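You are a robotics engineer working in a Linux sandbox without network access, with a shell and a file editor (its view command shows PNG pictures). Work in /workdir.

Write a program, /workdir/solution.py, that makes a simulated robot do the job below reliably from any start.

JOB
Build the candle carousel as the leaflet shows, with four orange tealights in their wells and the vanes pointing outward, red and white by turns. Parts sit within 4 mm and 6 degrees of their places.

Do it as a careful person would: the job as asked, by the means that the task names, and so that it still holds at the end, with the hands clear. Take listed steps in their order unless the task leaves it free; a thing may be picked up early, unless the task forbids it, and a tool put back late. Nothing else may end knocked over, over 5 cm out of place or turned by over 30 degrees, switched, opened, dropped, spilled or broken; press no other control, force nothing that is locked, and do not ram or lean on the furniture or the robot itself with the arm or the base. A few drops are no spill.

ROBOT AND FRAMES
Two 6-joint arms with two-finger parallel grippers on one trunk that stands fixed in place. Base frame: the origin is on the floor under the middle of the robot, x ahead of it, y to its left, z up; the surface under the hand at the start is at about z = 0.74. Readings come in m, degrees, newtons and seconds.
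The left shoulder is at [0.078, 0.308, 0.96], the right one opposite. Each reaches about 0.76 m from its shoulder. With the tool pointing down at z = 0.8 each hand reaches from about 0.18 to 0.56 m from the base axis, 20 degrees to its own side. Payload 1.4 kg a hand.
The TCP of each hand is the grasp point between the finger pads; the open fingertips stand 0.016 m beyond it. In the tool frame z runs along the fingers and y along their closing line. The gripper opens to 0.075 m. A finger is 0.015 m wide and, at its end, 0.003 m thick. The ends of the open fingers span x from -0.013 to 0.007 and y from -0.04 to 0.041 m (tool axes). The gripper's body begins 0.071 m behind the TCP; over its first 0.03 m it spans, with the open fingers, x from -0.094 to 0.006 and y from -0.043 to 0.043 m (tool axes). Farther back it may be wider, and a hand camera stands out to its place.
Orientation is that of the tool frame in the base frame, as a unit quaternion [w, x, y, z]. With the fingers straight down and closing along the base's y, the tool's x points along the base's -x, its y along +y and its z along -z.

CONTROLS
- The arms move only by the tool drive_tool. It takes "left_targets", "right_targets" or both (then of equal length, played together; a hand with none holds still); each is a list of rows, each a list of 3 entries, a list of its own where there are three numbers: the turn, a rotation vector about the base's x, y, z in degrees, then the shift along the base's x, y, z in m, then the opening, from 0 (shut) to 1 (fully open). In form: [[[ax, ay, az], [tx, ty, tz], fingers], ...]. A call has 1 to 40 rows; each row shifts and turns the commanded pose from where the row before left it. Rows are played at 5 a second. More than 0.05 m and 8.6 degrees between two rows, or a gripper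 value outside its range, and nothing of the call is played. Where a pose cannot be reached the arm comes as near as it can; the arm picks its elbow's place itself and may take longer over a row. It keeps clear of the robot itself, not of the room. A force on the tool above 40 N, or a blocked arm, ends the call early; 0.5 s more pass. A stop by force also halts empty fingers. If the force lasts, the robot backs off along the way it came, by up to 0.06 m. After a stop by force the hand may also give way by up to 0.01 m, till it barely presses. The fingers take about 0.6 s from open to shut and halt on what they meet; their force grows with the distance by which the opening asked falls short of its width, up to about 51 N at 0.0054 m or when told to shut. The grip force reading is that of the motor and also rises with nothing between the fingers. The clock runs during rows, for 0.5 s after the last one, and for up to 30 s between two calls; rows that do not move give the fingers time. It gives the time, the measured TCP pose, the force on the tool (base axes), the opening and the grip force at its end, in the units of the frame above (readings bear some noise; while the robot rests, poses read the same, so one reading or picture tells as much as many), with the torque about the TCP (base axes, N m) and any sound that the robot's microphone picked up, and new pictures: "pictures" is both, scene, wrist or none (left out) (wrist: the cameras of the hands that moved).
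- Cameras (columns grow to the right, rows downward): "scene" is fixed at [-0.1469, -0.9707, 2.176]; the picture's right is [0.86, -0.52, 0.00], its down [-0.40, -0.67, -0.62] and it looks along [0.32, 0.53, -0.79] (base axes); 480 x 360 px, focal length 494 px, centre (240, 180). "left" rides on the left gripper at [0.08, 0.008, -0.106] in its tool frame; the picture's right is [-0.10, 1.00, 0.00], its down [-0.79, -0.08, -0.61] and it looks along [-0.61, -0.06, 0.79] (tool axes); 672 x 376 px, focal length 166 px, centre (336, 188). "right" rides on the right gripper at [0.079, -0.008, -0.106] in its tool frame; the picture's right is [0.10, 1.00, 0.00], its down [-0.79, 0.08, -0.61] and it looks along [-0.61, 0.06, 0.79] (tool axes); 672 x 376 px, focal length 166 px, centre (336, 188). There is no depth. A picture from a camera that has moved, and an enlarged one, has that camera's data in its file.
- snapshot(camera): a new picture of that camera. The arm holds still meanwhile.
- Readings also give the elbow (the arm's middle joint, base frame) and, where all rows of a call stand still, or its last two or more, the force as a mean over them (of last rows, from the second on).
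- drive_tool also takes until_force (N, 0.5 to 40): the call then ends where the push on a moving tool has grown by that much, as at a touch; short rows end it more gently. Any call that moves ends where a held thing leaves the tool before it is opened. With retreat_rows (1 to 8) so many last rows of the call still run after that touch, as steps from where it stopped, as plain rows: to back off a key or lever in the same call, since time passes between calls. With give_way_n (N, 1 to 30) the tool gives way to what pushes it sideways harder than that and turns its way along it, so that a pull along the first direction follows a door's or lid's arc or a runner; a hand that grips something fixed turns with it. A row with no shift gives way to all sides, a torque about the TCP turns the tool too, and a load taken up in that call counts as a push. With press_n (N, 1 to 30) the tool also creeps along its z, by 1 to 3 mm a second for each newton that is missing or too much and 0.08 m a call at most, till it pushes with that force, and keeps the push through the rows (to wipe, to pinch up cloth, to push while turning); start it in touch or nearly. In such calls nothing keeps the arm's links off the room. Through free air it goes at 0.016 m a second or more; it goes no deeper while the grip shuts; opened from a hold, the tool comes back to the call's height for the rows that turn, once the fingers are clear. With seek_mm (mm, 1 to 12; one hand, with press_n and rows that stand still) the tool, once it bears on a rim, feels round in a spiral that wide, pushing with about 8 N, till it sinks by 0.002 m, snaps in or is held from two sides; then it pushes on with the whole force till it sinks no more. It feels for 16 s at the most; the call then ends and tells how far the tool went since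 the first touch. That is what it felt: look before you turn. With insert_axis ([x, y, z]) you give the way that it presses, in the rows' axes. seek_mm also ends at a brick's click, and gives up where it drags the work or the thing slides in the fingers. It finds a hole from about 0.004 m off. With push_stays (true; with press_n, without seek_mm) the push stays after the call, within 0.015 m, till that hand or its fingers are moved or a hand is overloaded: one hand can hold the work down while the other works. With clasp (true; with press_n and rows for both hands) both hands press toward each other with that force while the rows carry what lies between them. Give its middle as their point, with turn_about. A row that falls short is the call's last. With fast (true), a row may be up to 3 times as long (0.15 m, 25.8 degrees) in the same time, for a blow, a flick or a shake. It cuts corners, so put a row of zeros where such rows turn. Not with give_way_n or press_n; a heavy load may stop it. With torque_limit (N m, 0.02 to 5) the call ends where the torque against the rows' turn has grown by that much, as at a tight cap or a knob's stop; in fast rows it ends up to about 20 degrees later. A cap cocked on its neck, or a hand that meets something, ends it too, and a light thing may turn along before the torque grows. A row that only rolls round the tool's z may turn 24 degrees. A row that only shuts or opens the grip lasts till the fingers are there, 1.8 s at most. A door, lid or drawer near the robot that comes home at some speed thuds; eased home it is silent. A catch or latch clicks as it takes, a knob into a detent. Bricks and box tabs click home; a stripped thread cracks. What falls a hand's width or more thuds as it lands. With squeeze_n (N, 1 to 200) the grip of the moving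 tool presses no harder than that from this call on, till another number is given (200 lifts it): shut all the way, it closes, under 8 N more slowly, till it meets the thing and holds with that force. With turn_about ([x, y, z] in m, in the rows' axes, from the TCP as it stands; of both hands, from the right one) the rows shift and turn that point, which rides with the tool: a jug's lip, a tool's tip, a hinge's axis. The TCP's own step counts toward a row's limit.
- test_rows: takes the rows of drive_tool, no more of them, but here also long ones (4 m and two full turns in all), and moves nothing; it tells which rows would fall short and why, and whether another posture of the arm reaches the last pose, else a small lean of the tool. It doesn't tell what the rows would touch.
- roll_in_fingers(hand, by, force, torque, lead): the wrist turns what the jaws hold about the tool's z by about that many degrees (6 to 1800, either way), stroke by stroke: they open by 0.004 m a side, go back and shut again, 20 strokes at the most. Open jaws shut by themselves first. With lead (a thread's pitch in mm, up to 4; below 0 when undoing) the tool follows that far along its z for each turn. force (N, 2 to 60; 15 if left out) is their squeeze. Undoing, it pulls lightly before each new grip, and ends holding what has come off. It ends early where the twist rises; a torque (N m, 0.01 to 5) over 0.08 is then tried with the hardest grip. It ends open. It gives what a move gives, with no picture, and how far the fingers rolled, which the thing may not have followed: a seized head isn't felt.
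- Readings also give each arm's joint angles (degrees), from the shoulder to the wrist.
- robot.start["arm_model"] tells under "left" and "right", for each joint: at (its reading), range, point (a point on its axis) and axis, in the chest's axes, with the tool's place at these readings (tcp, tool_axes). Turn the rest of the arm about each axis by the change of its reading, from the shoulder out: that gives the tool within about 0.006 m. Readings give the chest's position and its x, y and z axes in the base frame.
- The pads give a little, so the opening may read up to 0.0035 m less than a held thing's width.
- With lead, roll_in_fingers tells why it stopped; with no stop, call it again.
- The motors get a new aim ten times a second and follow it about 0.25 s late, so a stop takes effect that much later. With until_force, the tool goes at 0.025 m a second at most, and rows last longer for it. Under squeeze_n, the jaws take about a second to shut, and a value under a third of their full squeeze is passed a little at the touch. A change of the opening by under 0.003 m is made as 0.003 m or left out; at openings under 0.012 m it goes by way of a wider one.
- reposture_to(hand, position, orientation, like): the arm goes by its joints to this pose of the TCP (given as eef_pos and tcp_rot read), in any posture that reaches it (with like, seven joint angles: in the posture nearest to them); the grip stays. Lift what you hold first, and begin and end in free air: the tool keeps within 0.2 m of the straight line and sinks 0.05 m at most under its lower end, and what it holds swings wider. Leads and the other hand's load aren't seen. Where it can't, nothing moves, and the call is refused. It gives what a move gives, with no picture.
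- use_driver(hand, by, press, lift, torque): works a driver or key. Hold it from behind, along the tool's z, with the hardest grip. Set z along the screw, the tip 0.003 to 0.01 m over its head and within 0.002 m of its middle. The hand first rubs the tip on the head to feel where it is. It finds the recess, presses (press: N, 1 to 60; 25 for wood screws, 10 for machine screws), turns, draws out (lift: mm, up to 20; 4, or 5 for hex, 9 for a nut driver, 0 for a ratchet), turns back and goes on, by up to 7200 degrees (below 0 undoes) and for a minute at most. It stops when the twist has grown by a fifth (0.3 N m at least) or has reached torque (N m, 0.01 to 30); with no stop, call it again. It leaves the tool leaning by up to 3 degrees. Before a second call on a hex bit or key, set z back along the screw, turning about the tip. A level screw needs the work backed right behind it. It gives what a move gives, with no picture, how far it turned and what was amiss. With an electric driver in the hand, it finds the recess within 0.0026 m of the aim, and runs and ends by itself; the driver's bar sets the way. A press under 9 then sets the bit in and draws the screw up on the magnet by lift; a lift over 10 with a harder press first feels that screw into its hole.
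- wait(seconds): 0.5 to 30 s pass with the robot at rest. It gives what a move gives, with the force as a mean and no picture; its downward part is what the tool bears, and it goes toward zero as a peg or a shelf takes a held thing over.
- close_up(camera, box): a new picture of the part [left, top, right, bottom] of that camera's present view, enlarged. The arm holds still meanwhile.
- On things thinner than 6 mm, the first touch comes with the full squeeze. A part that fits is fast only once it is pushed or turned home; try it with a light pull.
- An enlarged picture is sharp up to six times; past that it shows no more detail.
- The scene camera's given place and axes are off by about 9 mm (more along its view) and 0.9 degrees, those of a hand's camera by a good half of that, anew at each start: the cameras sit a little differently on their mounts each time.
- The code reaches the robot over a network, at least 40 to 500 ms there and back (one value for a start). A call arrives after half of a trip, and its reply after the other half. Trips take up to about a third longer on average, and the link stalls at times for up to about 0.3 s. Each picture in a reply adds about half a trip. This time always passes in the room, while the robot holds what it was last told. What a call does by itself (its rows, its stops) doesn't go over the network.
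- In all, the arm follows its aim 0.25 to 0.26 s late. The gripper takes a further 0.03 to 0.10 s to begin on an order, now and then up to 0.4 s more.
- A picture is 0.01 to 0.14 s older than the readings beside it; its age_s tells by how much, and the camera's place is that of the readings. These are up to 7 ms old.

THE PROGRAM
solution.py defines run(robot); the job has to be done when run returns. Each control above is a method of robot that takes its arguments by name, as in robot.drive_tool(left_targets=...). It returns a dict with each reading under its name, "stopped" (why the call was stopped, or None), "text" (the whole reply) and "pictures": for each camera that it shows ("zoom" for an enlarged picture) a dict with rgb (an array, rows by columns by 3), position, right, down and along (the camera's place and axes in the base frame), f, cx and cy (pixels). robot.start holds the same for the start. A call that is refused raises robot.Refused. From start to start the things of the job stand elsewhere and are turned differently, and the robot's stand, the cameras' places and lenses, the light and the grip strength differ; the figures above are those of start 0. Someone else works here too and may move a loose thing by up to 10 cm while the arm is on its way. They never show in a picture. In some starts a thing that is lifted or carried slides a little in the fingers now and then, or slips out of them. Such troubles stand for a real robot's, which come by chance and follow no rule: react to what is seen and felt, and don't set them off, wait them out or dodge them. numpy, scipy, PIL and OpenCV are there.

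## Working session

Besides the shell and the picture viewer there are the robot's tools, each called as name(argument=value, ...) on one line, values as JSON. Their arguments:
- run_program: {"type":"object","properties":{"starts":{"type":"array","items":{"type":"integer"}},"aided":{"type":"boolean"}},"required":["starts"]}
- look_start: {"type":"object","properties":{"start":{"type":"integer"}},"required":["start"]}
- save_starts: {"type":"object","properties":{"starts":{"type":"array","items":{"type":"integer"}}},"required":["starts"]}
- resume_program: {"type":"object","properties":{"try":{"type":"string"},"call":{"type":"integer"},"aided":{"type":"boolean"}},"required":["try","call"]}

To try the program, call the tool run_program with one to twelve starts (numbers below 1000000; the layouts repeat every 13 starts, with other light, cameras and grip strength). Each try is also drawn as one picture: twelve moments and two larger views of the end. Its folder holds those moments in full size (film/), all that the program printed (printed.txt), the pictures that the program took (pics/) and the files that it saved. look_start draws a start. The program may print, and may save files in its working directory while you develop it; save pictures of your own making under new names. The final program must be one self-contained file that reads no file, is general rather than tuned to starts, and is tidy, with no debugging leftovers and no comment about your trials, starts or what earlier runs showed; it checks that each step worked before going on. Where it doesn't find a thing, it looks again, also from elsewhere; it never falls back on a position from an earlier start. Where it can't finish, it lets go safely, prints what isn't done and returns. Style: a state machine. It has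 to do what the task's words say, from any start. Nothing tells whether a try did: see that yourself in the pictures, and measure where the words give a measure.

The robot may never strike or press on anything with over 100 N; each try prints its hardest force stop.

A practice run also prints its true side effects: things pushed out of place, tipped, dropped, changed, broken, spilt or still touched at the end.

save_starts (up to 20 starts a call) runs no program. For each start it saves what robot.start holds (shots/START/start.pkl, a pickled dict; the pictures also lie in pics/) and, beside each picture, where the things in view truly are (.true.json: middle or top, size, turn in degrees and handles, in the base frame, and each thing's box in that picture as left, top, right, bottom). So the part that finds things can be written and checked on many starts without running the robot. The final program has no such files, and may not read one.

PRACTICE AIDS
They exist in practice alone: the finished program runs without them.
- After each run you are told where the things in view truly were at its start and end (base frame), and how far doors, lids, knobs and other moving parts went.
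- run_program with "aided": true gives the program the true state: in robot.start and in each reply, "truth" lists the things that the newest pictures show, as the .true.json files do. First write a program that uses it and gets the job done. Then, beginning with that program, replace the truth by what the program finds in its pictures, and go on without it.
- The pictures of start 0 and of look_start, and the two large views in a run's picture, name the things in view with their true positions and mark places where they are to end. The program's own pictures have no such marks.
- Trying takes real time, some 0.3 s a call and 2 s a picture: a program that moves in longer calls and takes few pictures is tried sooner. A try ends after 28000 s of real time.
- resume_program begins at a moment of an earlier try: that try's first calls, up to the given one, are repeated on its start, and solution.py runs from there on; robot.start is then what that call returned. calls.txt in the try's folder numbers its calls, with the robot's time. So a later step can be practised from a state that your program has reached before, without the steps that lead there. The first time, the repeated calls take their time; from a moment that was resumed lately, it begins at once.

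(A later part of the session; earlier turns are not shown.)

```bash
cd /workdir; cat src/f_arm.py src/g_scene.py
```

```text
# ---------------------------------------------------------------- arms

OPEN = 0.075
FINGERTIP = 0.016
JOINT_SETS = [list(s) for n in range(7) for s in itertools.combinations(range(6), n)]


@functools.lru_cache(maxsize=None)
def jaws_shape(opening):
    """Both fingers in the tool frame; the opening is in mm."""
    s = Shape()
    stations = [(16, -5, 0, 2.65), (1.7, -17.6, 0, 5.2), (-10.9, -29.1, 0.75, 7.4), (-26, -42.6, 1.6, 13.7),
                (-36, -53, 2.2, 17.9), (-50, -90, 3.1, 23.7)]
    for side in (1, -1):
        rings = [[(x, side * (opening / 2 + y), z) for x, y in ((6, inner), (back, inner), (back, outer), (6, outer))]
                 for z, back, inner, outer in stations]
        for a, b in zip(rings, rings[1:]):
            s.prism(a, b, 'dark', lambda p, q: p[2] == q[2] == 16 or (p[2] != q[2] and (q[2] > -40 or p[0] > 0)))
        s.box((-94, side * opening / 2, -70), (6, side * (opening / 2 + 28), -50), None)
    return s.done()


def jaws(width):
    return jaws_shape(round(width / MM))


def palm_shape():
    """The rail, the camera's rod and the camera."""
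    s = Shape(3)
    s.box((-94, -45, -101), (6, 45, -70), None)
    s.box((-20, -13, -114), (45, 13, -98), None)
    s.box((45, -23, -124), (99, 23, -89), None)
    return s.done()


PALM = palm_shape()


class Arm(Node):
    """One arm. As a frame it is the tool, where it truly is; q are the true joint angles."""

    # The filter's flaws per joint: offset, sag under the load, play, and what is left over.
    FLAWS = np.array([[1.0, 1.0, 1.2, 2.5, 2.5, 2.5], [0, 0.08, 0.1, 0.5, 0.7, 0],
                      [0.04, 0.05, 0.05, 0.04, 0.04, 0.05], [0.07, 0.1, 0.15, 0.2, 0.15, 0.2]]) * RAD
    USUAL = np.array([[0] * 6, [0, 0.05, 0, 0.3, 0.4, 0], [-0.14, -0.05, -0.03, -0.04, -0.06, 0], [0] * 6]) * RAD
    # How far the aim has to lead a joint before it moves up or down, against its friction.
    FRICTION = np.array([[0.4, 1.4, 1.0, 1.1, 1.05, 0.75], [-0.4, -1.8, -1.6, -1.1, -1.05, -0.75]]) * RAD
    SCATTER = np.array([0.09, 0.1, 0.12, 0.1, 0.1, 0.15]) * RAD
    SPAN = np.array([[-110, -70, 24, -90, 14, -120], [110, 120, 160, 90, 166, 120]]) * RAD
    RADII = np.array([0.045] * 4 + [0.04] * 5 + [0.042, 0.04, 0.04, 0.034, 0.034])

    def __init__(self, robot, side, belief):
        self.robot, self.side, self.sign, self.belief = robot, side, 1 if side == 'left' else -1, belief
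        start = robot.start
        self.chain = Chain(start['arm_model'][side], pose(np.array(start['chest axes']).T, start['chest position']))
        self.shoulder = self.chain.points[0]
        lever = carry(-self.shoulder)
        self.parent = Node(belief, np.eye(4), None, lever @ doubt([1.5, 1.5, 5], [0.4, 0.7, 0.05]) @ lever.T)
        self.flaws = self.USUAL.copy()
        self.slot = belief.enrol(self, np.diag(self.FLAWS.ravel() ** 2))
        self.mount = pose(frame([-0.609, -0.06 * self.sign, 0.791], [-0.097 * self.sign, 0.9953, 0]),
                          [0.0798, 0.008 * self.sign, -0.1061])
        self.camera = Node(belief, self.mount, self, doubt([5, 3.5, 5], 0.6))
        self.motors, self.play = None, np.zeros(6)
        self.read(start)
        self.aim, self.opening, self.friction = self.motors.copy(), 1.0, self.FRICTION.copy()
        self.cast, self.held, self.grip = np.zeros(2), None, None

    @property
    def load(self):
        return self.held and (self.held.shape, self.held.local)

    def absorb(self, step):
        self.flaws += step.reshape(4, 6)
        self.place()

    def place(self):
        self.q = self.motors + (self.flaws * self.weights).sum(0)
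        self.local, self.J = self.chain.jacobian(self.q)
        self.low = np.maximum(self.chain.low, self.SPAN[0]) + self.flaws[0]
        self.high = np.minimum(self.chain.high, self.SPAN[1]) + self.flaws[0]

    def own_jacobian(self):
        return np.hstack([self.J * w for w in self.weights])

    def loads(self, q):
        """The torque of the arm's own weight at each joint."""
        T, P, A = self.chain.links(q)
        places = np.array([P[0], *((P[1:4] + P[2:5]) / 2), P[5], apply(T, (-0.044, 0, -0.09))])
        beyond = np.triu(np.ones((6, 6))) * [0, 1.24, 0.85, 0.46, 0.35, 0.6]
        levers = beyond @ places - beyond.sum(1)[:, None] * P
        return 9.81 * (levers[:, 0] * A[:, 1] - levers[:, 1] * A[:, 0])

    def follow(self, T, q):
        """Takes in where the motors are, from the tool's pose as read and rough joint angles."""
        guess, J = self.chain.jacobian(q)
        trust = np.repeat([1e4, 1e3], 3)
        q = q + np.linalg.lstsq(np.vstack([J * trust[:, None], np.eye(6) * 1.5e3]),
                                np.r_[gap(guess, T) * trust, np.zeros(6)], rcond=None)[0]
        if self.motors is not None:
            moved = q - self.motors
            self.play = np.clip(self.play + moved / (0.15 * RAD) * (np.abs(moved) > 0.05 * RAD), -1, 1)
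            keep = np.exp(-(np.abs(moved) + 0.3 * np.abs(moved).max()) / (25 * RAD))
            self.flaws[3] *= keep
            self.belief.fade(slice(self.slot.stop - 6, self.slot.stop), keep, np.diag((1 - keep ** 2) * self.FLAWS[3] ** 2))
        self.motors, self.weights = q, np.array([np.ones(6), self.loads(q), self.play, np.ones(6)])
        self.place()

    def read(self, reply):
        self.width = reply[self.side + '_gripper_width']
        self.follow(from_reading(reply[self.side + '_eef_pos'], reply[self.side + '_tcp_rot']),
                    np.array(reply[self.side + '_joint angles'])[Chain.JOINTS] * RAD)

    def pose_at(self, q):
        return self.parent.T @ self.chain.forward(q)

    def balls(self, q):
        """The tool's pose, and the middles of balls that cover the links."""
        T, P, A = self.chain.links(q)
        motor = unit(P[4] - P[5] - (P[4] - P[5]) @ A[5] * A[5])
        middles = [*np.linspace(P[1], P[2], 5)[1:], *np.linspace(P[2], P[3], 6)[1:], P[4] + 0.025 * motor, P[4],
                   (P[3] + P[5]) / 2, P[5] - 0.01 * T[:3, 2], P[5] + 0.02 * T[:3, 2]]
        return self.parent.T @ T, apply(self.parent.T, middles)

    def solve(self, T):
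        """Joint angles for one pose or many, and how far they are from their ends and from awkward postures."""
        q = self.chain.inverse(inv(self.parent.T) @ T)
        return q, np.nan_to_num(np.minimum(q - self.low, self.high - q).min(-1), nan=-1.0)

    def lens(self, T=None):
        whole = self.robot.start['pictures'][self.side]
        C = self.camera.T if T is None else T @ self.camera.local
        return Lens(C, whole['f'], whole['rgb'].shape[1::-1], (whole['cx'], whole['cy']))

    def view(self, picture):
        C = pose(frame(picture['along'], picture['right']), picture['position'])
        self.follow(C @ inv(self.mount), self.motors)
        return View(picture, self.camera.T, self.cast)

    def look(self, points, border=0.008):
        """A picture that shows the points as large as is of use."""
        lens = self.lens()
        uv, depth = lens.project(np.atleast_2d(points))
        scale = lens.f / np.maximum(depth, 0.03)
        low = np.clip(uv - border * scale[:, None], 0, lens.size).min(0)
        high = np.clip(uv + border * scale[:, None], 0, lens.size).max(0)
        half = lens.size / 2 * min(1, max(*((high - low) / lens.size), 1 / 6, 0.2 * MM * scale.mean()))
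        centre = np.clip((low + high) / 2, half, lens.size - half)
        box = [int(round(x)) for x in (*(centre - half), *(centre + half))]
        return self.view(self.robot.close_up(camera=self.side, box=box)['pictures']['zoom'])

    def drive(self, aims, **options):
        """Plays the motors' aims, in rows that are short enough."""
        rows, T = [], self.chain.forward(self.aim)
        for aim in aims:
            step = gap(T, self.chain.forward(aim))
            count = int(max(np.linalg.norm(step[:3]) / 0.044, np.linalg.norm(step[3:]) / (7.6 * RAD))) + 1
            for q in np.linspace(self.aim, aim, count + 1)[1:]:
                last, T = T, self.chain.forward(q)
                step = gap(last, T)
                rows.append([(step[3:] / RAD).tolist(), step[:3].tolist(), self.opening])
            self.aim = aim
        for first in range(0, len(rows), 40):
            reply = self.robot.drive_tool(**{self.side + '_targets': rows[first:first + 40]}, **options)
            self.read(reply)
            if reply['stopped']:
                self.aim = self.motors.copy()
                raise Setback(f'the {self.side} arm was stopped: {reply["stopped"]}')

    def move(self, path, pace=0.04, free=True):
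        """Runs through the joint angles of path, each joint led by its friction; pace is in m a row."""
        goals = [self.motors] + [q - self.q + self.motors - self.flaws[1] * (self.loads(q) - self.weights[1]) for q in path]
        steps = [gap(self.chain.forward(a), self.chain.forward(b)) for a, b in zip(goals, goals[1:])]
        marks = np.cumsum([0] + [max(np.linalg.norm(s[:3]), 0.33 * np.linalg.norm(s[3:]), 1e-6) for s in steps])
        times = np.linspace(0, 1, int(1.35 * marks[-1] / pace) + 3)
        times = marks[-1] * (0.3 * times + 0.7 * times ** 2 * (3 - 2 * times))
        ways = np.diff(goals, axis=0)
        ways = np.sign(ways) * (np.abs(ways) > 0.04 * RAD)
        middle, half = self.friction.mean(0), (self.friction[0] - self.friction[1]) / 2
        aims = [np.array([np.interp(t, marks, column) for column in np.transpose(goals)]) + middle
                + half * ways[min(np.searchsorted(marks, t, 'right'), len(ways)) - 1] for t in times]
        self.drive(aims + [aims[-1]] * 3 + [goals[-1] + middle] * free)
        if free:
            note('move', self.side, (goals[-1] - goals[0]) / RAD, (self.motors - goals[-1]) / RAD)
            miss = np.clip(goals[-1] - self.motors, -0.6 * RAD, 0.6 * RAD)
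            for k, way in enumerate((1, -1)):
                learned = self.friction[k] + 0.7 * miss * (ways[-1] == way)
                self.friction[k] = way * np.clip(way * learned, 0.25 * way * self.FRICTION[k], 1.9 * way * self.FRICTION[k])

    def relax(self):
        """Aims each joint where it is, so that the arm presses on nothing."""
        self.drive([self.motors + self.friction.mean(0)] * 2)

    def fingers(self, width, squeeze=10):
        self.opening = min(1.0, width / OPEN)
        self.drive([self.aim] * (3 if width else 7), squeeze_n=squeeze)

    def line(self, T, least=1 * RAD):
        """Joint angles along the straight way to the pose T."""
        step = gap(self.T, T)
        count = int(np.linalg.norm(step[:3]) / 0.015) + 1
        q, room = self.solve(np.array([nudged(self.T, step * (k + 1) / count) for k in range(count)]))
        if room[-1] < least or room.min() < -2 * RAD:
            raise Setback(f'the {self.side} arm cannot reach')
        return list(q)

    def glide(self, T, pace=0.012, free=True):
        self.move(self.line(T), pace, free)

    def nudge(self, point, step, weights, pace=0.005, free=True):
        """Moves a point of the hand by a small step, if that does any good. A joint that is left stuck stays exact,
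        so only those move that gain more than they scatter; weights @ error tells how much an error matters."""
        J = weights @ carry(point - self.T[:3, 3]) @ np.kron(np.eye(2), self.parent.T[:3, :3]) @ self.J
        want, options = weights @ step, []
        for joints in JOINT_SETS:
            A, q = J[:, joints], self.q.copy()
            q[joints] += np.linalg.solve(A.T @ A + 300 * np.eye(len(joints)), A.T @ want)
            left = ((J @ (q - self.q) - want) ** 2).sum() + ((A * self.SCATTER[joints]) ** 2).sum()
            inside = np.minimum(q - self.low, self.high - q)[joints].min(initial=1) > 0
            options.append((left + 0.02 * len(joints) + 1e3 * (not inside), joints, q))
        _, joints, q = min(options, key=lambda option: option[0])
        if joints:
            self.move([q], pace, free)
        return bool(joints)


# ---------------------------------------------------------------- the scene

INVENTORY = list(FLAT) + [HUB, TREE] + [TEALIGHT] * 4 + [FINIAL, SPINDLE] + list(VANES) * 3
WARM = ('wood', 'wax', 'brass')
GRID = 0.003
WORK_AREA = np.stack(np.meshgrid(np.arange(0.1, 0.8, GRID), np.arange(-0.62, 0.66, GRID), TABLE + 0.02), -1)[:, :, 0]


class Scene:
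    """Both arms and all things, kept up to date from the hand cameras."""

    def __init__(self, robot):
        self.belief = Belief()
        self.arms = [Arm(robot, side, self.belief) for side in ('left', 'right')]
        self.things = [Thing(self.belief, kind) for kind in INVENTORY]
        self.base, self.surveyed = self.things[0], False

    def of_kind(self, *kinds):
        return [t for t in self.things if t.kind in kinds]

    def other(self, arm):
        return self.arms[arm is self.arms[0]]

    def blockers(self, *skip):
        found = [(t.shape, t.T) for t in self.things if t.known and t not in skip]
        return found + [(s, arm.T) for arm in self.arms if arm not in skip for s in (jaws(arm.width), PALM)]

    def masks(self, kind, skip=None):
        """What has to be left out of a picture before the kind's colour is judged."""
        alike = WARM if kind.colour in WARM else (kind.colour,)
        masks = [(jaws(arm.width).pieces + PALM.pieces[:2], arm.T) for arm in self.arms]
        for t in self.things:
            if t.known and t is not skip and (t.kind.colour in alike or kind in BOARDS):
                masks.append((t.shape.pieces, t.T))
            elif t.known and t.kind in BOARDS and kind.colour in WARM[:2]:
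                masks.append((t.shape.pieces[1:], t.T))
        return masks

    def look(self, arm, node, points, border=0.006):
        """A picture of some points of the node, wide enough for what is in doubt."""
        H = node.against(arm.camera)
        return arm.look(points, border + 2 * math.sqrt(np.trace(H[:3] @ self.belief.P @ H[:3].T)))

    def weigh(self, arm, node, fit):
        """Corrects the belief by a fit, unless the two are too far apart for both to be right."""
        step, H = gap(node.T, fit.T), fit.rows @ node.against(arm.camera)
        values, turn = fit.values + fit.rows @ step, np.linalg.norm(step[3:])
        bend = doubt(turn * (0.1 * turn + 0.5 * np.linalg.norm(step[:3])) / MM, 0.3 * turn ** 2 / RAD)
        noise = fit.noise + fit.rows @ bend @ fit.rows.T
        fit.surprise = values @ np.linalg.solve(H @ self.belief.P @ H.T + noise, values)
        if fit.surprise > 45:
            return False
        self.belief.correct(H, values, noise * max(1.0, fit.surprise / 12))
        fit.view.C = arm.camera.T
        return True

    def measure(self, arm, view, node, shape, least=0.55):
        """Fits the shape where the node is thought to be; tells whether the picture bears that out."""
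        view.C, H = arm.camera.T, node.against(arm.camera)
        fit = Fit(view, shape, node.T, H @ self.belief.P @ H.T * 1.5 + doubt(0.2, 0.2), self.blockers(node))
        note('before', node)
        good = fit.support >= least and fit.shown > 0.12 and self.weigh(arm, node, fit)
        note('measure', arm.side, node, good, fit)
        return good

    def track(self, arm, view, thing, slack):
        """Measures a thing that may have shifted by slack (a covariance in its parent's axes), if it is still there."""
        if self.measure(arm, view, thing, thing.shape, 0.75):
            return True
        H, kind = thing.against(arm.camera), thing.kind
        covariance = H @ self.belief.P @ H.T + thing.axes() @ slack @ thing.axes().T
        blockers, masks = self.blockers(thing), self.masks(kind, thing)
        steps = RANDOM.multivariate_normal(np.zeros(6), covariance, 20) * np.linspace(0, 1.3, 20)[:, None]
        fits = [Fit(view, thing.shape, nudged(thing.T, step), covariance / 3, blockers) for step in steps]
        fits = sorted(fits, key=lambda fit: -fit.support)[:6]
        mark, fit = max(((fit.support + 0.2 * likeness(view, kind, fit.T, masks), fit) for fit in fits), key=lambda m: m[0])
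        note('track', kind.name, round(mark, 2), round(fit.support, 2), gap(thing.T, fit.T) / np.repeat([MM, RAD], 3))
        if mark < 0.72 or fit.shown < 0.12:
            return False
        thing.loosen(slack)
        return self.weigh_again(arm, view, thing, inv(view.C) @ kind.nearest(fit.T, thing.T))

    def seeds(self, view, kind, skip=None):
        """Places where the picture has a spot of the kind's colour and size that nothing known explains."""
        if kind is LEAFLET:
            return [self.base.middle + (x, y, -0.003) for x, y in ((0.22, 0.03), (0.3, -0.05))]
        field = ramp(view.field(kind.colour, WORK_AREA, self.masks(kind, skip)), 0.35, 0.9)
        size = kind.blob / GRID
        spots = cv2.GaussianBlur(field, (0, 0), size) - cv2.GaussianBlur(field, (0, 0), 2.2 * size)
        peaks = (spots == ndimage.maximum_filter(spots, int(kind.span / GRID))) & (spots > 0.12)
        return WORK_AREA[peaks][np.argsort(-spots[peaks])]

    def first_doubt(self, kind, view, T):
        """How well a silhouette tells the pose: well across the line of sight, poorly along it."""
        if kind in FLAT:
            return doubt(12, 5) if kind is BASE else doubt([10, 10, 2], [0.5, 0.5, 4])
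        ray = unit(apply(T, kind.heart) - view.eye)
        covariance = doubt(2, 11)
        covariance[:3, :3] += np.outer(ray, ray) * (0.008 / min(ray[2], -0.4)) ** 2
        lever = carry(T[:3, 3] - apply(T, kind.heart))
        return lever @ covariance @ lever.T

    def guesses(self, view, thing, point):
        kind, floor = thing.kind, TABLE + (0 if thing.kind in FLAT else 0.006)
        if self.base.known and kind not in FLAT:
            top = view.on_level(view.project(point)[0], self.base.T[2, 3])
            floor = top[2] if np.abs(apply(inv(self.base.T), top)).max() < 0.075 else floor
        match = Match(view, kind, point, self.masks(kind, thing), 1.3 if kind in BOARDS else 0.6)
        return match.guesses(floor, 8 if kind.folds == 1 else 4)

    def board_of(self, kind):
        return self.of_kind(VANE_BOARD if kind in VANES else SPINDLE_BOARD)[0]

    def likely(self, kind, point):
        """Whether the point is on or near the board on which the kind comes."""
        board = self.board_of(kind)
        return kind in FLAT or (board.known and (np.abs(apply(inv(board.T), point))[:2] < (0.23, 0.19)).all())

    def judge(self, thing, T, views):
        """Refines a guess in each of the pictures in turn; gives how well they bear it out, and the result."""
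        kind, marks = thing.kind, []
        covariance, blockers, masks = self.first_doubt(kind, views[0], T), self.blockers(thing), self.masks(kind, thing)
        for view in views:
            fit = Fit(view, kind.shape, T, covariance, blockers)
            marks.append(math.sqrt(fit.support * max(likeness(view, kind, fit.T, masks), 0)))
            T, covariance = fit.T, fit.covariance + doubt(1.5, 1.5)
        return np.mean(marks), T

    def adopt(self, arm, view, thing, T):
        """Takes the thing to be where a search of the picture has found it."""
        T = thing.kind.nearest(T, thing.T)
        seen = inv(view.C) @ T
        if thing.kind in FLAT:
            level = pose(frame(EZ, T[:3, 0]), [*T[:2, 3], TABLE - thing.shape.corners[:, 2].min()])
            thing.reset(level, None, doubt([40, 40, 0.1 if thing is self.base else 1], [0.03, 0.03, 10]))
        else:
            thing.reset(T, None, 2 * self.first_doubt(thing.kind, view, T))
        thing.known = True
        self.weigh_again(arm, view, thing, seen)

    def weigh_again(self, arm, view, thing, seen):
        """Weighs a pose in the camera's frame that may be far from the belief, in two goes."""
        for _ in range(2):
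            fit = Fit(view, thing.shape, view.C @ seen, doubt(2, 2), self.blockers(thing))
            if not fit.support or not self.weigh(arm, thing, fit):
                return False
        return True

    def find(self, arm, view, thing, points):
        """Searches the picture round the points for the thing; points that lead nowhere are used up.
        One picture can't tell a standing rod from a lying one, so its hole in the rack is tried first."""
        kind, board = thing.kind, self.board_of(thing.kind)
        trials = ([self.judge(thing, T, [view]) for T in self.guesses(view, thing, points.pop(0))] for _ in points[:])
        if kind in RACKED and board.known:
            trials = itertools.chain([[self.judge(thing, board.T @ RACKED[kind], [view])]], trials)
        for marks in trials:
            mark, T = max(marks, key=lambda m: m[0], default=(0, None))
            note('find', kind.name, round(mark, 2), T if T is None else apply(T, kind.heart))
            if mark > kind.mark:
                self.adopt(arm, view, thing, T)
                return True
        return False

    def sight_base(self, arm, view):
        """Measures the base, which ties the arms together, also where it shows far from where it is expected."""
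        base = self.base
        if self.measure(arm, view, base, base.shape, 0.7):
            return True
        marks = [self.judge(base, T, [view]) for p in self.seeds(view, BASE, base)[:2] for T in self.guesses(view, base, p)]
        mark, T = max(marks, key=lambda m: m[0], default=(0, None))
        note('base again', round(mark, 2))
        if mark < BASE.mark:
            return False
        if not self.weigh_again(arm, view, base, inv(view.C) @ BASE.nearest(T, base.T)):
            self.adopt(arm, view, base, T)
        return True

    def scan(self, arm, view, kinds=INVENTORY, anywhere=False):
        """Looks in the picture for the things that are missing."""
        for kind in dict.fromkeys(kinds):
            missing = [t for t in self.of_kind(kind) if not t.known]
            points = self.seeds(view, kind) if missing else []
            points = [p for p in points if anywhere or self.likely(kind, p)][:len(missing) + 3]
            for thing in missing:
                if self.find(arm, view, thing, points):
                    points = [p for p in points if np.linalg.norm(p - thing.middle) > 0.6 * kind.span]
```

```bash
cd /workdir; cat src/h_plan.py
```

```text
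# ---------------------------------------------------------------- keeping clear

TRANSIT, BULK = 0.012, 0.006
TRUNK = [block((-300, -400, 500), (110, 400, 925)), block((-150, -110, 900), (90, 110, 1500))]
UNSURVEYED = block((100, -900, 700), (900, 900, 915), 30)
YONDER = [block((-50, -600, 0), (500, -115, 70), 20), block((-500, 600, 0), (500, 800, 700), 30),
          block((180, -250, 0), (500, 300, 300), 20)]


class Room:
    """What an arm has to keep clear of. partner gives the other arm's joints and opening, if it counts.
    A load is a shape with its pose in the tool frame."""

    def __init__(self, scene, arm, partner=None, skip=None):
        self.arm, self.balls = arm, np.zeros((0, 3))
        things = [t for t in scene.things if t.known and t is not skip and t is not arm.held]
        if not partner:
            things = [t for t in things if t is not scene.other(arm).held]
        solids = [(t.shape, t.T, BULK * (t.kind is LEAFLET)) for t in things] + [(s, np.eye(4), BULK) for s in TRUNK]
        if not scene.surveyed:
            solids.append((UNSURVEYED, np.eye(4), BULK))
        if partner:
            T, self.balls = scene.other(arm).balls(partner[0])
            solids += [(jaws(partner[1]), T, 0.001), (PALM, T, BULK)]
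        self.sure = len(solids)
        leaflet, board = scene.of_kind(LEAFLET)[0], scene.of_kind(VANE_BOARD)[0]
        for zone, beside in zip(YONDER, (board, scene.base, None if leaflet.known else scene.base)):
            if beside and beside.known:
                solids.append((zone, pose(None, [*beside.T[:2, 3], TABLE]), 0))
        self.solids, self.inverses = solids, [inv(T) for _, T, _ in solids]
        self.middles = np.array([apply(T, shape.middle) for shape, T, _ in solids])
        self.radii = np.array([shape.radius + extra for shape, _, extra in solids])

    def near(self, points, reach, count):
        far = np.linalg.norm(self.middles[:count, None] - points, axis=2).min(1)
        return np.flatnonzero(far < self.radii[:count] + reach)

    def slack(self, q, width, load=None, enough=0.025):
        """How far the arm is from touching anything; bulky parts are to stay a little farther off."""
        T, balls = self.arm.balls(q)
        least = min(enough, (balls[:, 2] - Arm.RADII).min() - TABLE - BULK)
        bodies = [(jaws(width), T, 0), (PALM, T, BULK)] + ([(load[0], T @ load[1], 0)] if load else [])
        for shape, B, extra in bodies:
            least = min(least, apply(B, shape.corners)[:, 2].min() - TABLE - extra)
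            for others, radii in ((self.balls, Arm.RADII[:len(self.balls)]), (balls[:7], Arm.RADII[:7])):
                least = min(least, shape.distance(apply(inv(B), others), least + BULK, radii) - BULK)
            for i in self.near(apply(B, shape.middle), shape.radius + least + extra, None if extra else self.sure):
                other, O, more = self.solids[i]
                least = min(least, clearance(shape, B, other, O, least + extra + more) - extra - more)
        for i in self.near(balls, Arm.RADII.max() + least + BULK, None):
            least = min(least, self.solids[i][0].distance(apply(self.inverses[i], balls), least + BULK, Arm.RADII) - BULK)
        apart = np.linalg.norm(balls[:, None] - self.balls, axis=2) - Arm.RADII[:, None] - Arm.RADII[:len(self.balls)]
        return min(least, apart.min(initial=1) - 2 * BULK)

    def free_line(self, A, B, width, margins, load=None):
        """Whether the tool can go straight from A to B; margins gives the slack needed at both ends (mm)."""
        step = gap(A, B)
        shares = np.linspace(0, 1, int(np.linalg.norm(step[:3]) / 0.012) + 2)
        q, room = self.arm.solve(np.array([nudged(A, s * step) for s in shares]))
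        needs = np.interp(shares, (0, 1), margins) * MM
        return room.min() > 1.5 * RAD and all(self.slack(p, width, load, need + 1e-4) >= need for p, need in zip(q, needs))

    def route(self, goal, width, load=None):
        """A free way to the joint angles goal, as the corners of a path."""
        arm = self.arm
        ends = [(arm.pose_at(q), self.slack(q, width, load)) for q in (arm.q, goal)]

        def spread(A, B):
            step = gap(A, B)
            return np.linalg.norm(step[:3]) + 0.15 * np.linalg.norm(step[3:])

        def passable(a, b):
            marks = [arm.pose_at(q) for q in np.linspace(a, b, 5)]
            length, s = sum(map(spread, marks, marks[1:])) + 1e-6, 0.0
            while s < 1:
                q = a + s * (b - a)
                need = min(TRANSIT, *(slack - 0.001 + 0.15 * spread(T, arm.pose_at(q)) for T, slack in ends))
                slack = self.slack(q, width, load)
                if slack < need:
                    return False
                s += max(0.005, slack - 0.004) / length
            return True

        vias = [shifted(T, h * EZ) for T, _ in ends for h in (0.02, 0.05, 0.1, 0.16)]
        vias += [backed(T, d) for T, _ in ends for d in (0.03, 0.07)] + [home_pose(arm)]
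        middle = (ends[0][0][:3, 3] + ends[1][0][:3, 3]) / 2
        places = middle * (1, 1, 0) + RANDOM.uniform((-0.17, -0.15, 0.9), (0.05, 0.15, 1.13), (60, 3))
        q, room = arm.solve(np.concatenate([vias, poses(hand_turns(arm, middle, 60), places)]))
        nodes = np.vstack([arm.q, goal, q[room > 2 * RAD]])
        far = np.linalg.norm((nodes[:, None] - nodes) * (1, 1, 0.8, 0.5, 0.5, 0.3), axis=2) + 0.05
        ways, queue = {}, [(0.0, 0.0, 0, -1)]
        while queue and 1 not in ways:
            _, cost, i, before = heapq.heappop(queue)
            if i in ways or (before >= 0 and not passable(nodes[before], nodes[i])):
                continue
            ways[i] = ways[before] + [nodes[i]] if before >= 0 else []
            if i > 1 and self.slack(nodes[i], width, load, 0.004) < min(0.004, *(slack for _, slack in ends)):
                continue
            for j in set(range(len(nodes))) - set(ways):
                heapq.heappush(queue, (cost + far[i, j] + far[j, 1], cost + far[i, j], j, i))
        if 1 not in ways:
            raise Setback(f'no free way for the {arm.side} arm')
        return ways[1]


def home_pose(arm):
    return pose(frame(-EZ, -heading(0.25 * arm.sign)) @ rot(-EY * 10 * RAD), (0.27, 0.36 * arm.sign, 1.03))


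def hand_turns(arm, point, count, low=(-15, -45, -100), high=(95, 45, 100)):
    """Random orientations of the tool near a point: leaning outward, leaning aside and rolled, in degrees."""
    angles = RANDOM.uniform(low, high, (count, 3)) * (-RAD, RAD, RAD)
    return frame(-EZ, (arm.shoulder - point) * (1, 1, 0)) @ Rotation.from_euler('YXZ', angles).as_matrix()


def strain(q, room):
    """How awkward postures are: near the joints' ends, stretched out, or with the wrist bent far aside."""
    cost = np.exp(-room / (7 * RAD)) * 2 + ((q[..., 4] - math.pi / 2) / (55 * RAD)) ** 2 + (q[..., 5] / (150 * RAD)) ** 2
    return np.where(room > 4.5 * RAD, cost, np.inf)


# ---------------------------------------------------------------- where to look from

def vantage(scene, arm, point, distance, rate, sights, tries=30):
    """Joint angles from which the arm's camera sees the point. rate(ways, q) gives the cost of lines of sight;
    each sight is some points that are to show, and the thing to which they belong."""
    count, other = 4000, scene.other(arm)
    R, lens = hand_turns(arm, point, count), arm.lens(np.eye(4))
    ways = np.einsum('nij,nj->ni', R, lens.rays(RANDOM.uniform((0.27, 0.14), (0.73, 0.4), (count, 2)) * lens.size))
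    farther = RANDOM.uniform(1, 1.4, count)
    T = poses(R, point - ways * distance * farther[:, None] - R @ lens.eye)
    q, room = arm.solve(T)
    uv = lens.project((np.vstack([points[:12] for points, _ in sights]) - T[:, None, :3, 3]) @ R)[0]
    cost = np.nan_to_num(rate(ways, q) + 0.2 * np.linalg.norm(q - arm.q, axis=1)) + 0.3 * strain(q, room) + 0.6 * farther
    cost += 3 * (1 - lens.inside(uv, 5).mean(1)) + np.where(T[:, 2, 3] > TABLE + 0.1, 0, np.inf)
    space, found = Room(scene, arm, (other.q, other.width)), []
    for i in np.argsort(cost)[:600]:
        if cost[i] == np.inf or len(found) == tries or (found and cost[i] > min(found)[0]):
            break
        if space.slack(q[i], arm.width, arm.load, 0.016) > 0.015:
            found.append((cost[i] + 3 * max(hidden_share(scene, arm, T[i], space.balls, *sight) for sight in sights), i))
    if not found:
        raise Setback(f'the {arm.side} arm finds no place to look from')
    return q[min(found)[1]]


def hidden_share(scene, arm, T, balls, X, thing):
    """How many of the points X of a thing would be hidden by others with the tool at T."""
    eye = arm.lens(T).eye
    rays = unit(X - eye)
    along = np.clip(rays @ (balls - eye).T, 0, np.linalg.norm(X - eye, axis=1)[:, None])
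    hidden = (np.linalg.norm(eye + along[..., None] * rays[:, None] - balls, axis=2) < Arm.RADII).any(1)
    for shape, B in scene.blockers(thing, arm) + [(jaws(arm.width), T)]:
        hidden |= shape.hides(apply(inv(B), X), apply(inv(B), eye))
    return hidden.sum() / max(len(X), 1)


def from_above(elevation, others=(), apart=50):
    """Rates lines of sight: they are to look down by about that many degrees, and to differ from the others."""
    def rate(ways, q):
        cost = ((np.arcsin(-ways[:, 2]) / RAD - elevation) / 25) ** 2
        for other in others:
            cost += 4 * (1 - np.minimum(np.arccos(np.abs(ways @ other).clip(0, 1)) / (apart * RAD), 1)) ** 2
        return cost
    return rate


# ---------------------------------------------------------------- how to get a part to its seat

STANDOFF, HOVER = 0.035, 0.022
SPINS = np.array([pose(rot(EZ * a * RAD)) for a in range(0, 360, 10)])


class Seat:
    """A place on a host. The part's tip (a height on its axis) goes in at the mouth by depth; all in mm."""

    def __init__(self, kind, host, mouth, tip, depth, turn=0.0):
        self.kind, self.host, self.part = kind, host, None
        self.tip, self.depth = tip * MM * EZ, depth * MM
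        self.local = pose(rot(EZ * turn), np.array(mouth) * MM - self.tip - self.depth * EZ)

    @property
    def T(self):
        return self.host.T @ self.local

    @property
    def mouth(self):
        return apply(self.T, self.tip + self.depth * EZ)

    def raised(self, height):
        return self.T @ pose(None, height * EZ)


def spins_of(kind):
    return SPINS[:1] if kind in VANES else SPINS


class Choices:
    """For each of some grips, the best of some poses of the part at which an arm can hold it, worked out when asked.
    clear(grip, j, T) tells whether pose number j, with the tool at T, is free."""

    def __init__(self, arm, grips, places, rise, clear, ease=0.0):
        self.grips, self.clear, self.found = grips, clear, {}
        self.tools = places @ np.array([g.G for g in grips])[:, None]
        self.costs = np.maximum(*(strain(q, room + ease) for q, room in map(arm.solve, (self.tools, shifted(self.tools, rise * EZ)))))
        self.costs += np.array([g.cost for g in grips])[:, None]
        self.least = self.costs.min(1)

    def best(self, i):
        """The cost and the number of the pose for grip i; the cost is infinite if there is none."""
        if i not in self.found:
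            order = [j for j in np.argsort(self.costs[i])[:24] if self.costs[i, j] < np.inf]
            free = ((self.costs[i, j], j) for j in order if self.clear(self.grips[i], j, self.tools[i, j]))
            self.found[i] = next(free, (np.inf, None))
        return self.found[i]

    def possible(self, count):
        """The numbers of the best grips that will do."""
        order = [i for i in np.argsort(self.least) if self.least[i] < np.inf]
        return list(itertools.islice((i for i in order if self.best(i)[0] < np.inf), count))


class Planner:
    """Finds the grips, and hand-overs if need be, by which one part gets to one of some seats."""

    def __init__(self, scene, part, seats, shunned=()):
        self.scene, self.part, self.shunned = scene, part, shunned
        self.grips, self.spins = grips_of(part.kind), spins_of(part.kind)
        self.places = [(seat, spin) for seat in seats for spin in self.spins]
        self.rooms = {arm: Room(scene, arm, skip=part) for arm in scene.arms}
        self.endings = {arm: self.fittings(arm, self.grips) for arm in scene.arms}

    def fittings(self, arm, grips, ease=0):
        """The ways to fit the part; ease cuts the margins, for a grip that has turned out a little unlike its plan."""
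        room, margins = self.rooms[arm], (1 - ease, 1.5 - ease)

        def clear(grip, j, T):
            seat = self.places[j][0]
            hover = shifted(T, (seat.depth + HOVER) * seat.T[:3, 2])
            return (room.free_line(T, hover, grip.width + 0.004, margins)
                    and room.free_line(T, backed(T, STANDOFF), grip.loose, margins))

        choices = Choices(arm, grips, np.array([seat.T @ spin for seat, spin in self.places]),
                          self.places[0][0].depth + HOVER, clear, ease * RAD)
        choices.least[[not grip.good for grip in grips]] = np.inf
        return choices

    def pickings(self, arm):
        room = self.rooms[arm]

        def clear(grip, j, T):
            return (room.free_line(T, backed(T, STANDOFF), grip.wide, (1, 5))
                    and room.free_line(T, shifted(T, STANDOFF * EZ), grip.width, (1, 3)))

        choices = Choices(arm, self.grips, self.part.T @ self.spins, STANDOFF, clear)
        for shunned_arm, grip in self.shunned:
            choices.least[self.grips.index(grip.source)] += 1.5 * (shunned_arm is arm)
            choices.costs[self.grips.index(grip.source)] += 1.5 * (shunned_arm is arm)
        return choices

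    def meeting(self, giver, held, grips):
        """The best way to pass the part from the grip held into one of the other arm's grips:
        (cost, the grip, the giver's tool pose), or None."""
        taker, count = self.scene.other(giver), 400
        grips = [g.turned(a * RAD) for g in grips for a in (range(0, 360, 20) if len(self.spins) > 1 else [0])]
        grips = [g for g in grips if hands_apart(held, g)]
        if not grips:
            return None
        places = RANDOM.uniform((0.3, -0.17, 0.86), (0.45, 0.17, 1.06), (count, 3))
        A = poses(hand_turns(giver, places.mean(0), count, (-10, -50, -110), (100, 50, 110)), places)
        B = (A @ inv(held.G))[:, None] @ np.array([g.G for g in grips])
        qa, room = giver.solve(A)
        qb, other_room = taker.solve(B)
        cost = (strain(qa, room) + 2 * (places[:, 2] - 0.86))[:, None] + strain(qb, other_room) + [g.cost for g in grips]
        for i, j in zip(*np.unravel_index(np.argsort(cost, None)[:60], cost.shape)):
            if cost[i, j] == np.inf:
                break
            grip = grips[j]
            if (self.rooms[giver].slack(qa[i], held.wide, (self.part.shape, inv(held.G))) > TRANSIT
                    and Room(self.scene, taker, (qa[i], held.width), self.part).free_line(
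                        B[i, j], backed(B[i, j], STANDOFF), grip.wide, (1, 4))
                    and Room(self.scene, giver, (qb[i, j], grip.width), self.part).free_line(
                        A[i], backed(A[i], STANDOFF), held.loose, (0, 2))):
                return cost[i, j], grip, A[i]
        return None

    def hand_over(self, giver, held, depth):
        """A meeting from which the part can be fitted after depth hand-overs in all, or None."""
        taker = self.scene.other(giver)
        if depth == 1:
            return self.meeting(giver, held, [self.grips[i] for i in self.endings[taker].possible(14)])
        grips = list(self.grips)
        for _ in range(6):
            first = self.meeting(giver, held, grips)
            if not first:
                break
            second = self.hand_over(taker, first[1], 1)
            if second:
                return first[0] + second[0], *first[1:]
            grips = [g for g in grips if np.abs(gap(g.G, first[1].source.G) / np.repeat([0.012, 0.4], 3)).max() > 1]
        return None

    def pick(self, depths=(0, 1, 2)):
        """The arm and the grip with which to take the part up, or None."""
        pickings = {arm: self.pickings(arm) for arm in self.scene.arms}
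        for depth in depths:
            options = []
            for arm, picks in pickings.items():
                ends = self.endings[arm]
                if depth:
                    order = picks.possible(6 // depth)
                else:
                    order = [i for i in np.argsort(picks.least + ends.least) if picks.least[i] + ends.least[i] < np.inf]
                for i in order:
                    if not depth and options and picks.least[i] + ends.least[i] > min(o[0] for o in options):
                        break
                    cost, j = picks.best(i)
                    if cost < np.inf:
                        grip = self.grips[i].turned(j * 10 * RAD)
                        rest = self.hand_over(arm, grip, depth) if depth else ends.best(i)
                        options += [(cost + rest[0], arm, grip)] if rest and rest[0] < np.inf else []
            if options:
                note('plan', depth, round(min(o[0] for o in options), 2), len(options))
                return min(options, key=lambda o: o[0])[1:]
        return None


def hands_apart(held, grip):
    """Whether a hand can come and take the grip while another has the grip held."""
    if grip.G[:3, 2] @ held.G[:3, 2] > 0.5:
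        return False
    return (clearance(jaws(held.loose), held.G, jaws(grip.wide), grip.G, 0.004) > 0.003
            and clearance(PALM, held.G, PALM, grip.G, 0.016) > 0.015)
```

```bash
cd /workdir; cat src/i_skills.py src/j_job.py
```

```text
# ---------------------------------------------------------------- what the hands can do

def tolerances(shift, turn, R=np.eye(3)):
    """Weights for an error in pose, from how much of it (mm, degrees) can be borne along the axes of R."""
    return np.linalg.inv(np.sqrt(doubt(shift, turn))) @ np.kron(np.eye(2), R.T)


def about(point, origin, covariance):
    """A covariance that is given at a point, restated at a frame's origin."""
    return carry(origin - point) @ covariance @ carry(origin - point).T


class Hands:
    """The skills of both arms."""

    def __init__(self, robot):
        self.robot, self.scene = robot, Scene(robot)

    def room(self, arm):
        other = self.scene.other(arm)
        return Room(self.scene, arm, (other.q, other.width))

    def travel(self, arm, q):
        if np.isnan(q).any():
            raise Setback(f'the {arm.side} arm cannot reach')
        if np.abs(q - arm.q).max() > 1 * RAD:
            arm.move(self.room(arm).route(q, arm.width, arm.load), 0.03 if arm.held else 0.04)

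    def park(self, arm):
        q = arm.solve(home_pose(arm))[0]
        if np.abs(q - arm.q).max() > 8 * RAD:
            self.travel(arm, q)

    def face(self, arm, point, distance, rate, sights):
        self.travel(arm, vantage(self.scene, arm, point, distance, rate, sights))

    def nearer_arm(self, point):
        return min(self.scene.arms, key=lambda arm: np.linalg.norm(point - arm.shoulder))

    def sight_fingers(self, arm, width):
        """Measures where the fingers are in their camera's view."""
        arm.fingers(width)
        shape = jaws_shape(arm.width / MM)
        tips = apply(arm.T, [(x, y * arm.width / 2, z) for y in (1, -1) for x, z in ((6e-3, FINGERTIP), (6e-3, -0.03))])
        return self.scene.measure(arm, arm.look(tips, 0.02), arm, shape, 0.6)

    def calibrate(self, arm):
        """Looks at the base in very different postures, and at the fingers, to learn the arm's flaws."""
        scene, postures, sighted, widths = self.scene, [arm.q], 0, [0.03, 0.05, 0.075]

        def novelty(ways, q):
            unlike = np.linalg.norm((q[:, None] - np.array(postures)) * (1, 1, 1, 1, 1.2, 0.6), axis=2).min(1)
            return from_above(55)(ways, q) - 3 * np.minimum(unlike, 0.6 + 0.15 * sighted)

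        for _ in range(12):
            self.face(arm, scene.base.middle, 0.26, novelty, [scene.base.sight()])
            postures.append(arm.q)
            sighted += scene.sight_base(arm, scene.look(arm, scene.base, scene.base.corners))
            if widths and self.sight_fingers(arm, widths[-1]):
                widths.pop()
            if sighted >= 6 and not widths:
                break
        if sighted < 4 or len(widths) > 2:
            raise Setback(f'the {arm.side} camera does not make out the base or the fingers')

    def search_spot(self, point, half, ways=(), anywhere=False):
        """Searches a square of the table for all that is missing, from another side than the ways; gives its own."""
        scene, arm = self.scene, self.nearer_arm(point)
        zone = np.array([(point[0] + x, point[1] + y, TABLE + 0.03) for x in (-half, 0, half) for y in (-half, 0, half)])
        self.park(scene.other(arm))
        self.face(arm, zone[4], 0.08 + 1.6 * half, from_above(62, ways, 35), [(zone, None)])
        view = arm.look(zone, 0.01)
        for thing in scene.of_kind(*FLAT):
            if thing.known:
                scene.measure(arm, view, thing, thing.shape, 0.65)
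        scene.scan(arm, view, anywhere=anywhere)
        return unit(zone[4] - view.eye)

    def inspect(self, arm, thing):
        """Looks at a loose thing from near by and from two sides; tells whether it is there."""
        scene, views = self.scene, []
        for _ in range(4):
            ways = [unit(thing.middle - view.eye) for view in views]
            self.face(arm, thing.middle, 0.14 + 0.7 * thing.shape.radius, from_above(52, ways), [thing.sight()])
            view = scene.look(arm, thing, thing.corners, 0.02)
            guesses = [thing.T] + scene.guesses(view, thing, apply(thing.T, thing.kind.heart))
            mark, T = max((scene.judge(thing, T, [view] + (views[-2:] + [view]) * bool(views)) for T in guesses), key=lambda m: m[0])
            note('inspect', thing.kind.name, round(mark, 2))
            if mark < 0.7 * thing.kind.mark:
                return False
            T = thing.kind.nearest(T, thing.T)
            thing.reset(T, None, doubt(2, 3) if views else scene.first_doubt(thing.kind, view, T))
            views.append(view)
            if scene.measure(arm, view, thing, thing.shape) and len(views) > 1 and mark > thing.kind.mark - 0.02 * len(views):
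                return True
        return False

    def take(self, arm, part, grip):
        """Goes in for the grip under the camera's eye, and shuts the fingers on the part."""
        arm.fingers(grip.wide)
        self.travel(arm, arm.solve(backed(part.T @ grip.G, STANDOFF))[0])
        for distance in (0.014, 0):
            if not self.scene.track(arm, self.scene.look(arm, part, part.corners), part, doubt(2, 3)):
                raise Setback(f'the {part.kind.name} is not where it was')
            arm.glide(backed(part.T @ grip.G, distance), 0.008)
        for _ in range(4):
            if not arm.nudge(arm.T[:3, 3], gap(arm.T, part.T @ grip.G), tolerances((1.2, 1.5, 1), 4, arm.T[:3, :3])):
                break
        note('grasp', arm, part, grip)
        arm.fingers(0, part.kind.squeeze)
        if not grip.width - 0.004 < arm.width < grip.width + 0.004:
            note('width', arm.width, grip.width)
            arm.fingers(grip.wide)
            part.loosen(doubt(4, 8))
            raise Setback(f'the fingers missed the {part.kind.name}')

    def own(self, arm, part, grip):
        """From now on the part rides in the hand, centred and squared by the pads."""
        part.attach(arm)
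        pinch = apply(part.local @ grip.G, (0, 0, FINGERTIP - 0.004))
        local = turn_about(pinch, swing(part.local[:3, :3] @ grip.G[:3, 1], EY)) @ part.local
        local = shifted(local, -pinch[1] * EY)
        part.reset(local, arm, about(pinch, local[:3, 3], doubt((1.2, 0.4, 1.2), (1.2, 3, 1.2))))
        arm.held, arm.grip = part, grip

    def feel_held(self, arm):
        if not arm.grip.width - 0.004 < arm.width < arm.grip.width + 0.005:
            raise Setback(f'the {arm.held.kind.name} is no longer in the grip')

    def sight_held(self, arm, view, holder):
        """Measures the part in the holder's hand, which may have slid in the fingers."""
        part = holder.held
        slide = about(FINGERTIP * EZ, part.local[:3, 3], doubt((4, 0.6, 4), (3, 10, 3)))
        return self.scene.track(arm, view, part, slide)

    def check_held(self, arm):
        """After a carry: the part is still in the hand, and where."""
        part = arm.held
        self.feel_held(arm)
        part.loosen(about(FINGERTIP * EZ, part.local[:3, 3], doubt((0.4, 0.1, 0.4), (0.3, 0.8, 0.3))))
        if not self.sight_held(arm, self.scene.look(arm, part, part.corners, 0.012), arm):
            raise Setback(f'the {part.kind.name} does not show in the hand')

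    def pick_up(self, arm, part, grip):
        self.take(arm, part, grip)
        self.own(arm, part, grip)
        arm.glide(shifted(arm.T, STANDOFF * EZ), 0.006)
        self.check_held(arm)

    def pass_on(self, giver, grip, meeting):
        """Hands the held part to the other arm."""
        taker, part = self.scene.other(giver), giver.held
        self.park(taker)
        self.travel(giver, giver.solve(meeting)[0])
        self.check_held(giver)
        self.take(taker, part, grip)
        giver.fingers(giver.grip.loose)
        self.own(taker, part, grip)
        giver.held = None
        giver.glide(backed(giver.T, STANDOFF), 0.008)
        self.park(giver)
        self.check_held(taker)

    def watch(self, arm, holder, seat):
        """One picture of the held part over its seat; tells whether both were made out."""
        scene, part, host = self.scene, holder.held, seat.host
        near = [p for p in part.corners if np.linalg.norm(p - seat.mouth) < 0.13]
        view = scene.look(arm, host, [*near, *(seat.mouth + 0.03 * np.vstack([np.eye(3), -np.eye(3)]))])
        found = self.sight_held(arm, view, holder)
        if host.kind is not BASE:
            return scene.track(arm, view, host, host.kind.play) and found
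        return (scene.measure(arm, view, host, host.shape) or scene.sight_base(arm, scene.look(arm, host, host.corners, 0.08))) and found

    def steer(self, arm, seat, spin, height, weights, free=True):
        """One step that takes the held part toward that height over its seated pose; tells whether one was needed."""
        part = arm.held
        tip = apply(part.T, seat.tip)
        step = carry(tip - part.T[:3, 3]) @ gap(part.T, seat.raised(height) @ spin)
        note('steer', round(height / MM), step / np.repeat([MM, RAD], 3))
        return arm.nudge(tip, step, weights, 0.005, free)

    def line_up(self, arm, seat, spin):
        """Brings the part's tip to just over the mouth of its seat, watched by both cameras."""
        scene, part, helper = self.scene, arm.held, self.scene.other(arm)
        self.park(helper)
        self.travel(arm, arm.solve(seat.raised(seat.depth + HOVER) @ spin @ inv(part.local))[0])
        self.check_held(arm)
        self.watch(arm, arm, seat)
        own_way = unit(seat.mouth - arm.camera.T[:3, 3])
        self.face(helper, seat.mouth + 0.008 * EZ, 0.15, from_above(28, [own_way], 75), [thing.sight(seat.mouth) for thing in (part, seat.host)])
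        weights = tolerances((0.6, 0.6, 2.5), (1.5, 1.5, 2 if part.kind in VANES else 30))
        for height in (0.008, 0.003, 0.003, 0.003, 0.003):
            seen = [self.watch(eye, arm, seat) for eye in (helper, arm)]
            if not any(seen):
                raise Setback(f'the {part.kind.name} and its seat do not show together')
            steps = 0
            while steps < 5 and self.steer(arm, seat, spin, seat.depth + height, weights):
                steps += 1
            if not steps and height < 0.008:
                return

    def height_over(self, seat, part):
        return (apply(inv(seat.T) @ part.T, seat.tip) - seat.tip)[2]

    def insert(self, arm, seat, spin):
        """Lowers the lined-up part into its seat and pushes it home."""
        part = arm.held
        note('enter', arm, part, seat)
        stalls = 0
        for _ in range(30):
            height = self.height_over(seat, part)
            stride = min(0.0035 + 0.8 * max(seat.depth - height, 0) + 0.004 * stalls, 0.025)
            self.steer(arm, seat, spin, max(height - stride, -0.003 - 0.004 * stalls), tolerances((0.5, 0.5, 0.6), (2, 2, 10)), False)
            self.feel_held(arm)
            stalls = stalls + 1 if self.height_over(seat, part) > height - 0.0007 else 0
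            if stalls == 2 or self.height_over(seat, part) < -0.002:
                break
        note('pushed', arm, part, seat)
        arm.relax()

    def let_go(self, arm, host):
        part, arm.held = arm.held, None
        part.attach(host)
        arm.fingers(arm.grip.loose)
        arm.glide(backed(arm.T, STANDOFF), 0.008)
        part.loosen(doubt(1.5, 3))

    def seat_error(self, seat, part):
        """How far the part is from its seated pose: mm at its middle, and degrees."""
        T = part.kind.nearest(part.T, seat.T)
        step = carry(part.middle - T[:3, 3]) @ gap(seat.T, T)
        return np.linalg.norm(step[:3]) / MM, np.linalg.norm(step[3:]) / RAD


# ---------------------------------------------------------------- the job, as a state machine

def seats_of(scene):
    """All places, in the leaflet's order of steps."""
    base, spindle, hub = (scene.of_kind(kind)[0] for kind in (BASE, SPINDLE, HUB))
    return [[Seat(TEALIGHT, base, well, 0, 6.2) for well in WELLS],
            [Seat(SPINDLE, base, (0, 0, 0), 0, 20)],
            [Seat(TREE, spindle, (0, 0, 150), 0, 130)],
            [Seat(HUB, spindle, (0, 0, 150), -30, 15)],
            [Seat(VANES[k % 2], hub, SOCKET_RADIUS * heading(a), -13.5, 13.5, a) for k, a in enumerate(SOCKETS)],
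            [Seat(FINIAL, hub, (0, 0, 0), -10, 10)]]


class Job(Hands):
    """Each state is a method that gives the next state, or None at the end."""

    def __init__(self, robot):
        super().__init__(robot)
        self.steps = seats_of(self.scene)
        self.arm = self.part = self.seat = None
        self.shunned, self.setbacks = [], 0

    def run(self, state):
        while state:
            note('state', self, state)
            try:
                state = state()
            except (Setback, self.robot.Refused) as trouble:
                note('setback', trouble)
                state = self.recover

    def open_seats(self, kind=None):
        """The empty places of the first step that isn't done."""
        for step in self.steps:
            if not all(seat.part for seat in step):
                return [seat for seat in step if not seat.part and kind in (None, seat.kind)]
        return []

    def get_bearings(self):
        scene = self.scene
        for arm in sorted(scene.arms, key=lambda arm: -arm.sign * arm.T[1, 3]):
            self.park(arm)
        for arm in scene.arms:
            self.travel(arm, arm.solve(pose(frame(-EZ, -EX) @ rot(-EY * 15 * RAD), (0.33, 0.25 * arm.sign, 1.06)))[0])
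            arm.cast = arm.view(self.robot.snapshot(camera=arm.side)['pictures'][arm.side]).table_cast(WORK_AREA[130:300, 80:170])
            view = arm.look([(x, y * arm.sign, TABLE) for x in (0.33, 0.62) for y in (-0.2, 0.3)], 0)
            if scene.base.known:
                scene.sight_base(arm, view)
            else:
                scene.scan(arm, view, [BASE])
            if not scene.base.known:
                raise Setback('the base is not found')
            self.calibrate(arm)
            self.park(arm)
        return self.survey

    def spots(self, thing):
        """Squares of the table in which to look for a thing, the likeliest first."""
        board, base = self.scene.board_of(thing.kind), self.scene.base.middle
        if thing.kind is LEAFLET:
            yield from [(base + (0.2, 0, 0), 0.18, False)] * 2
            return
        side = -1 if thing.kind in VANES + (VANE_BOARD,) else 1
        for x, y, half in [(0, 0, 0.17)] + [(x, y, 0.11) for x in (-0.11, 0.11) for y in (-0.08, 0.08)] + [(0, 0, 0.17)]:
            yield (board.middle if board.known else base + (0.02, 0.27 * side, 0)) + (x, y, 0), half, False

    def search(self, thing):
        ways = {}
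        for point, half, anywhere in self.spots(thing):
            if not thing.known:
                ways.setdefault(half, []).append(self.search_spot(point, half, ways.get(half, [])[-1:], anywhere))

    def survey(self):
        scene = self.scene
        for thing in sorted(scene.things, key=lambda t: t.kind is LEAFLET):
            self.search(thing)
        note('missing', [t.kind.name for t in scene.things if not t.known])
        note('things', scene)
        scene.surveyed = True
        return self.choose

    def choose(self):
        kinds = {seat.kind for seat in self.open_seats()}
        if not kinds:
            return self.finish
        loose = [t for t in self.scene.of_kind(*kinds) if t.known and not t.seat]
        if not loose:
            return self.finish
        self.part = min(loose, key=lambda t: t.middle[0])
        return self.locate

    def locate(self):
        arm = self.nearer_arm(self.part.middle)
        self.park(self.scene.other(arm))
        if not self.inspect(arm, self.part):
            raise Setback(f'the {self.part.kind.name} is not where it was')
        note('things', self.scene, self.part)
        return self.pick

    def pick(self):
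        plan = Planner(self.scene, self.part, self.open_seats(self.part.kind), self.shunned).pick()
        if not plan:
            raise Setback(f'no grip is found for the {self.part.kind.name}')
        self.arm, grip = plan
        self.park(self.scene.other(self.arm))
        self.pick_up(self.arm, self.part, grip)
        return self.carry

    def carry(self):
        arm, part = self.arm, self.part
        planner = Planner(self.scene, part, self.open_seats(part.kind))
        held = Grip(inv(part.local), arm.grip.width, good=arm.grip.good)
        cost, j = planner.fittings(arm, [held], 2.5).best(0) if held.good else (np.inf, None)
        if cost < np.inf:
            self.seat, self.spin = planner.places[j]
            return self.fit
        meeting = planner.hand_over(arm, held, 1) or planner.hand_over(arm, held, 2)
        if not meeting:
            raise Setback(f'no way is found to turn the {part.kind.name} upright')
        self.pass_on(arm, *meeting[1:])
        self.arm = self.scene.other(arm)
        return self.carry

    def fit(self):
        self.line_up(self.arm, self.seat, self.spin)
        self.insert(self.arm, self.seat, self.spin)
        self.let_go(self.arm, self.seat.host)
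        return self.check

    def check(self):
        scene, part, seat = self.scene, self.part, self.seat
        for arm in scene.arms:
            view = scene.look(arm, part, part.corners, 0.02)
            scene.measure(arm, view, seat.host, seat.host.shape)
            scene.track(arm, view, part, doubt(3, 6))
        note('seated', part, seat, self.seat_error(seat, part))
        seat.part, part.seat = part, seat
        return self.choose

    def recover(self):
        return None

    def finish(self):
        for arm in self.scene.arms:
            self.park(arm)


def run(robot):
    job = Job(robot)
    job.run(job.get_bearings)
```

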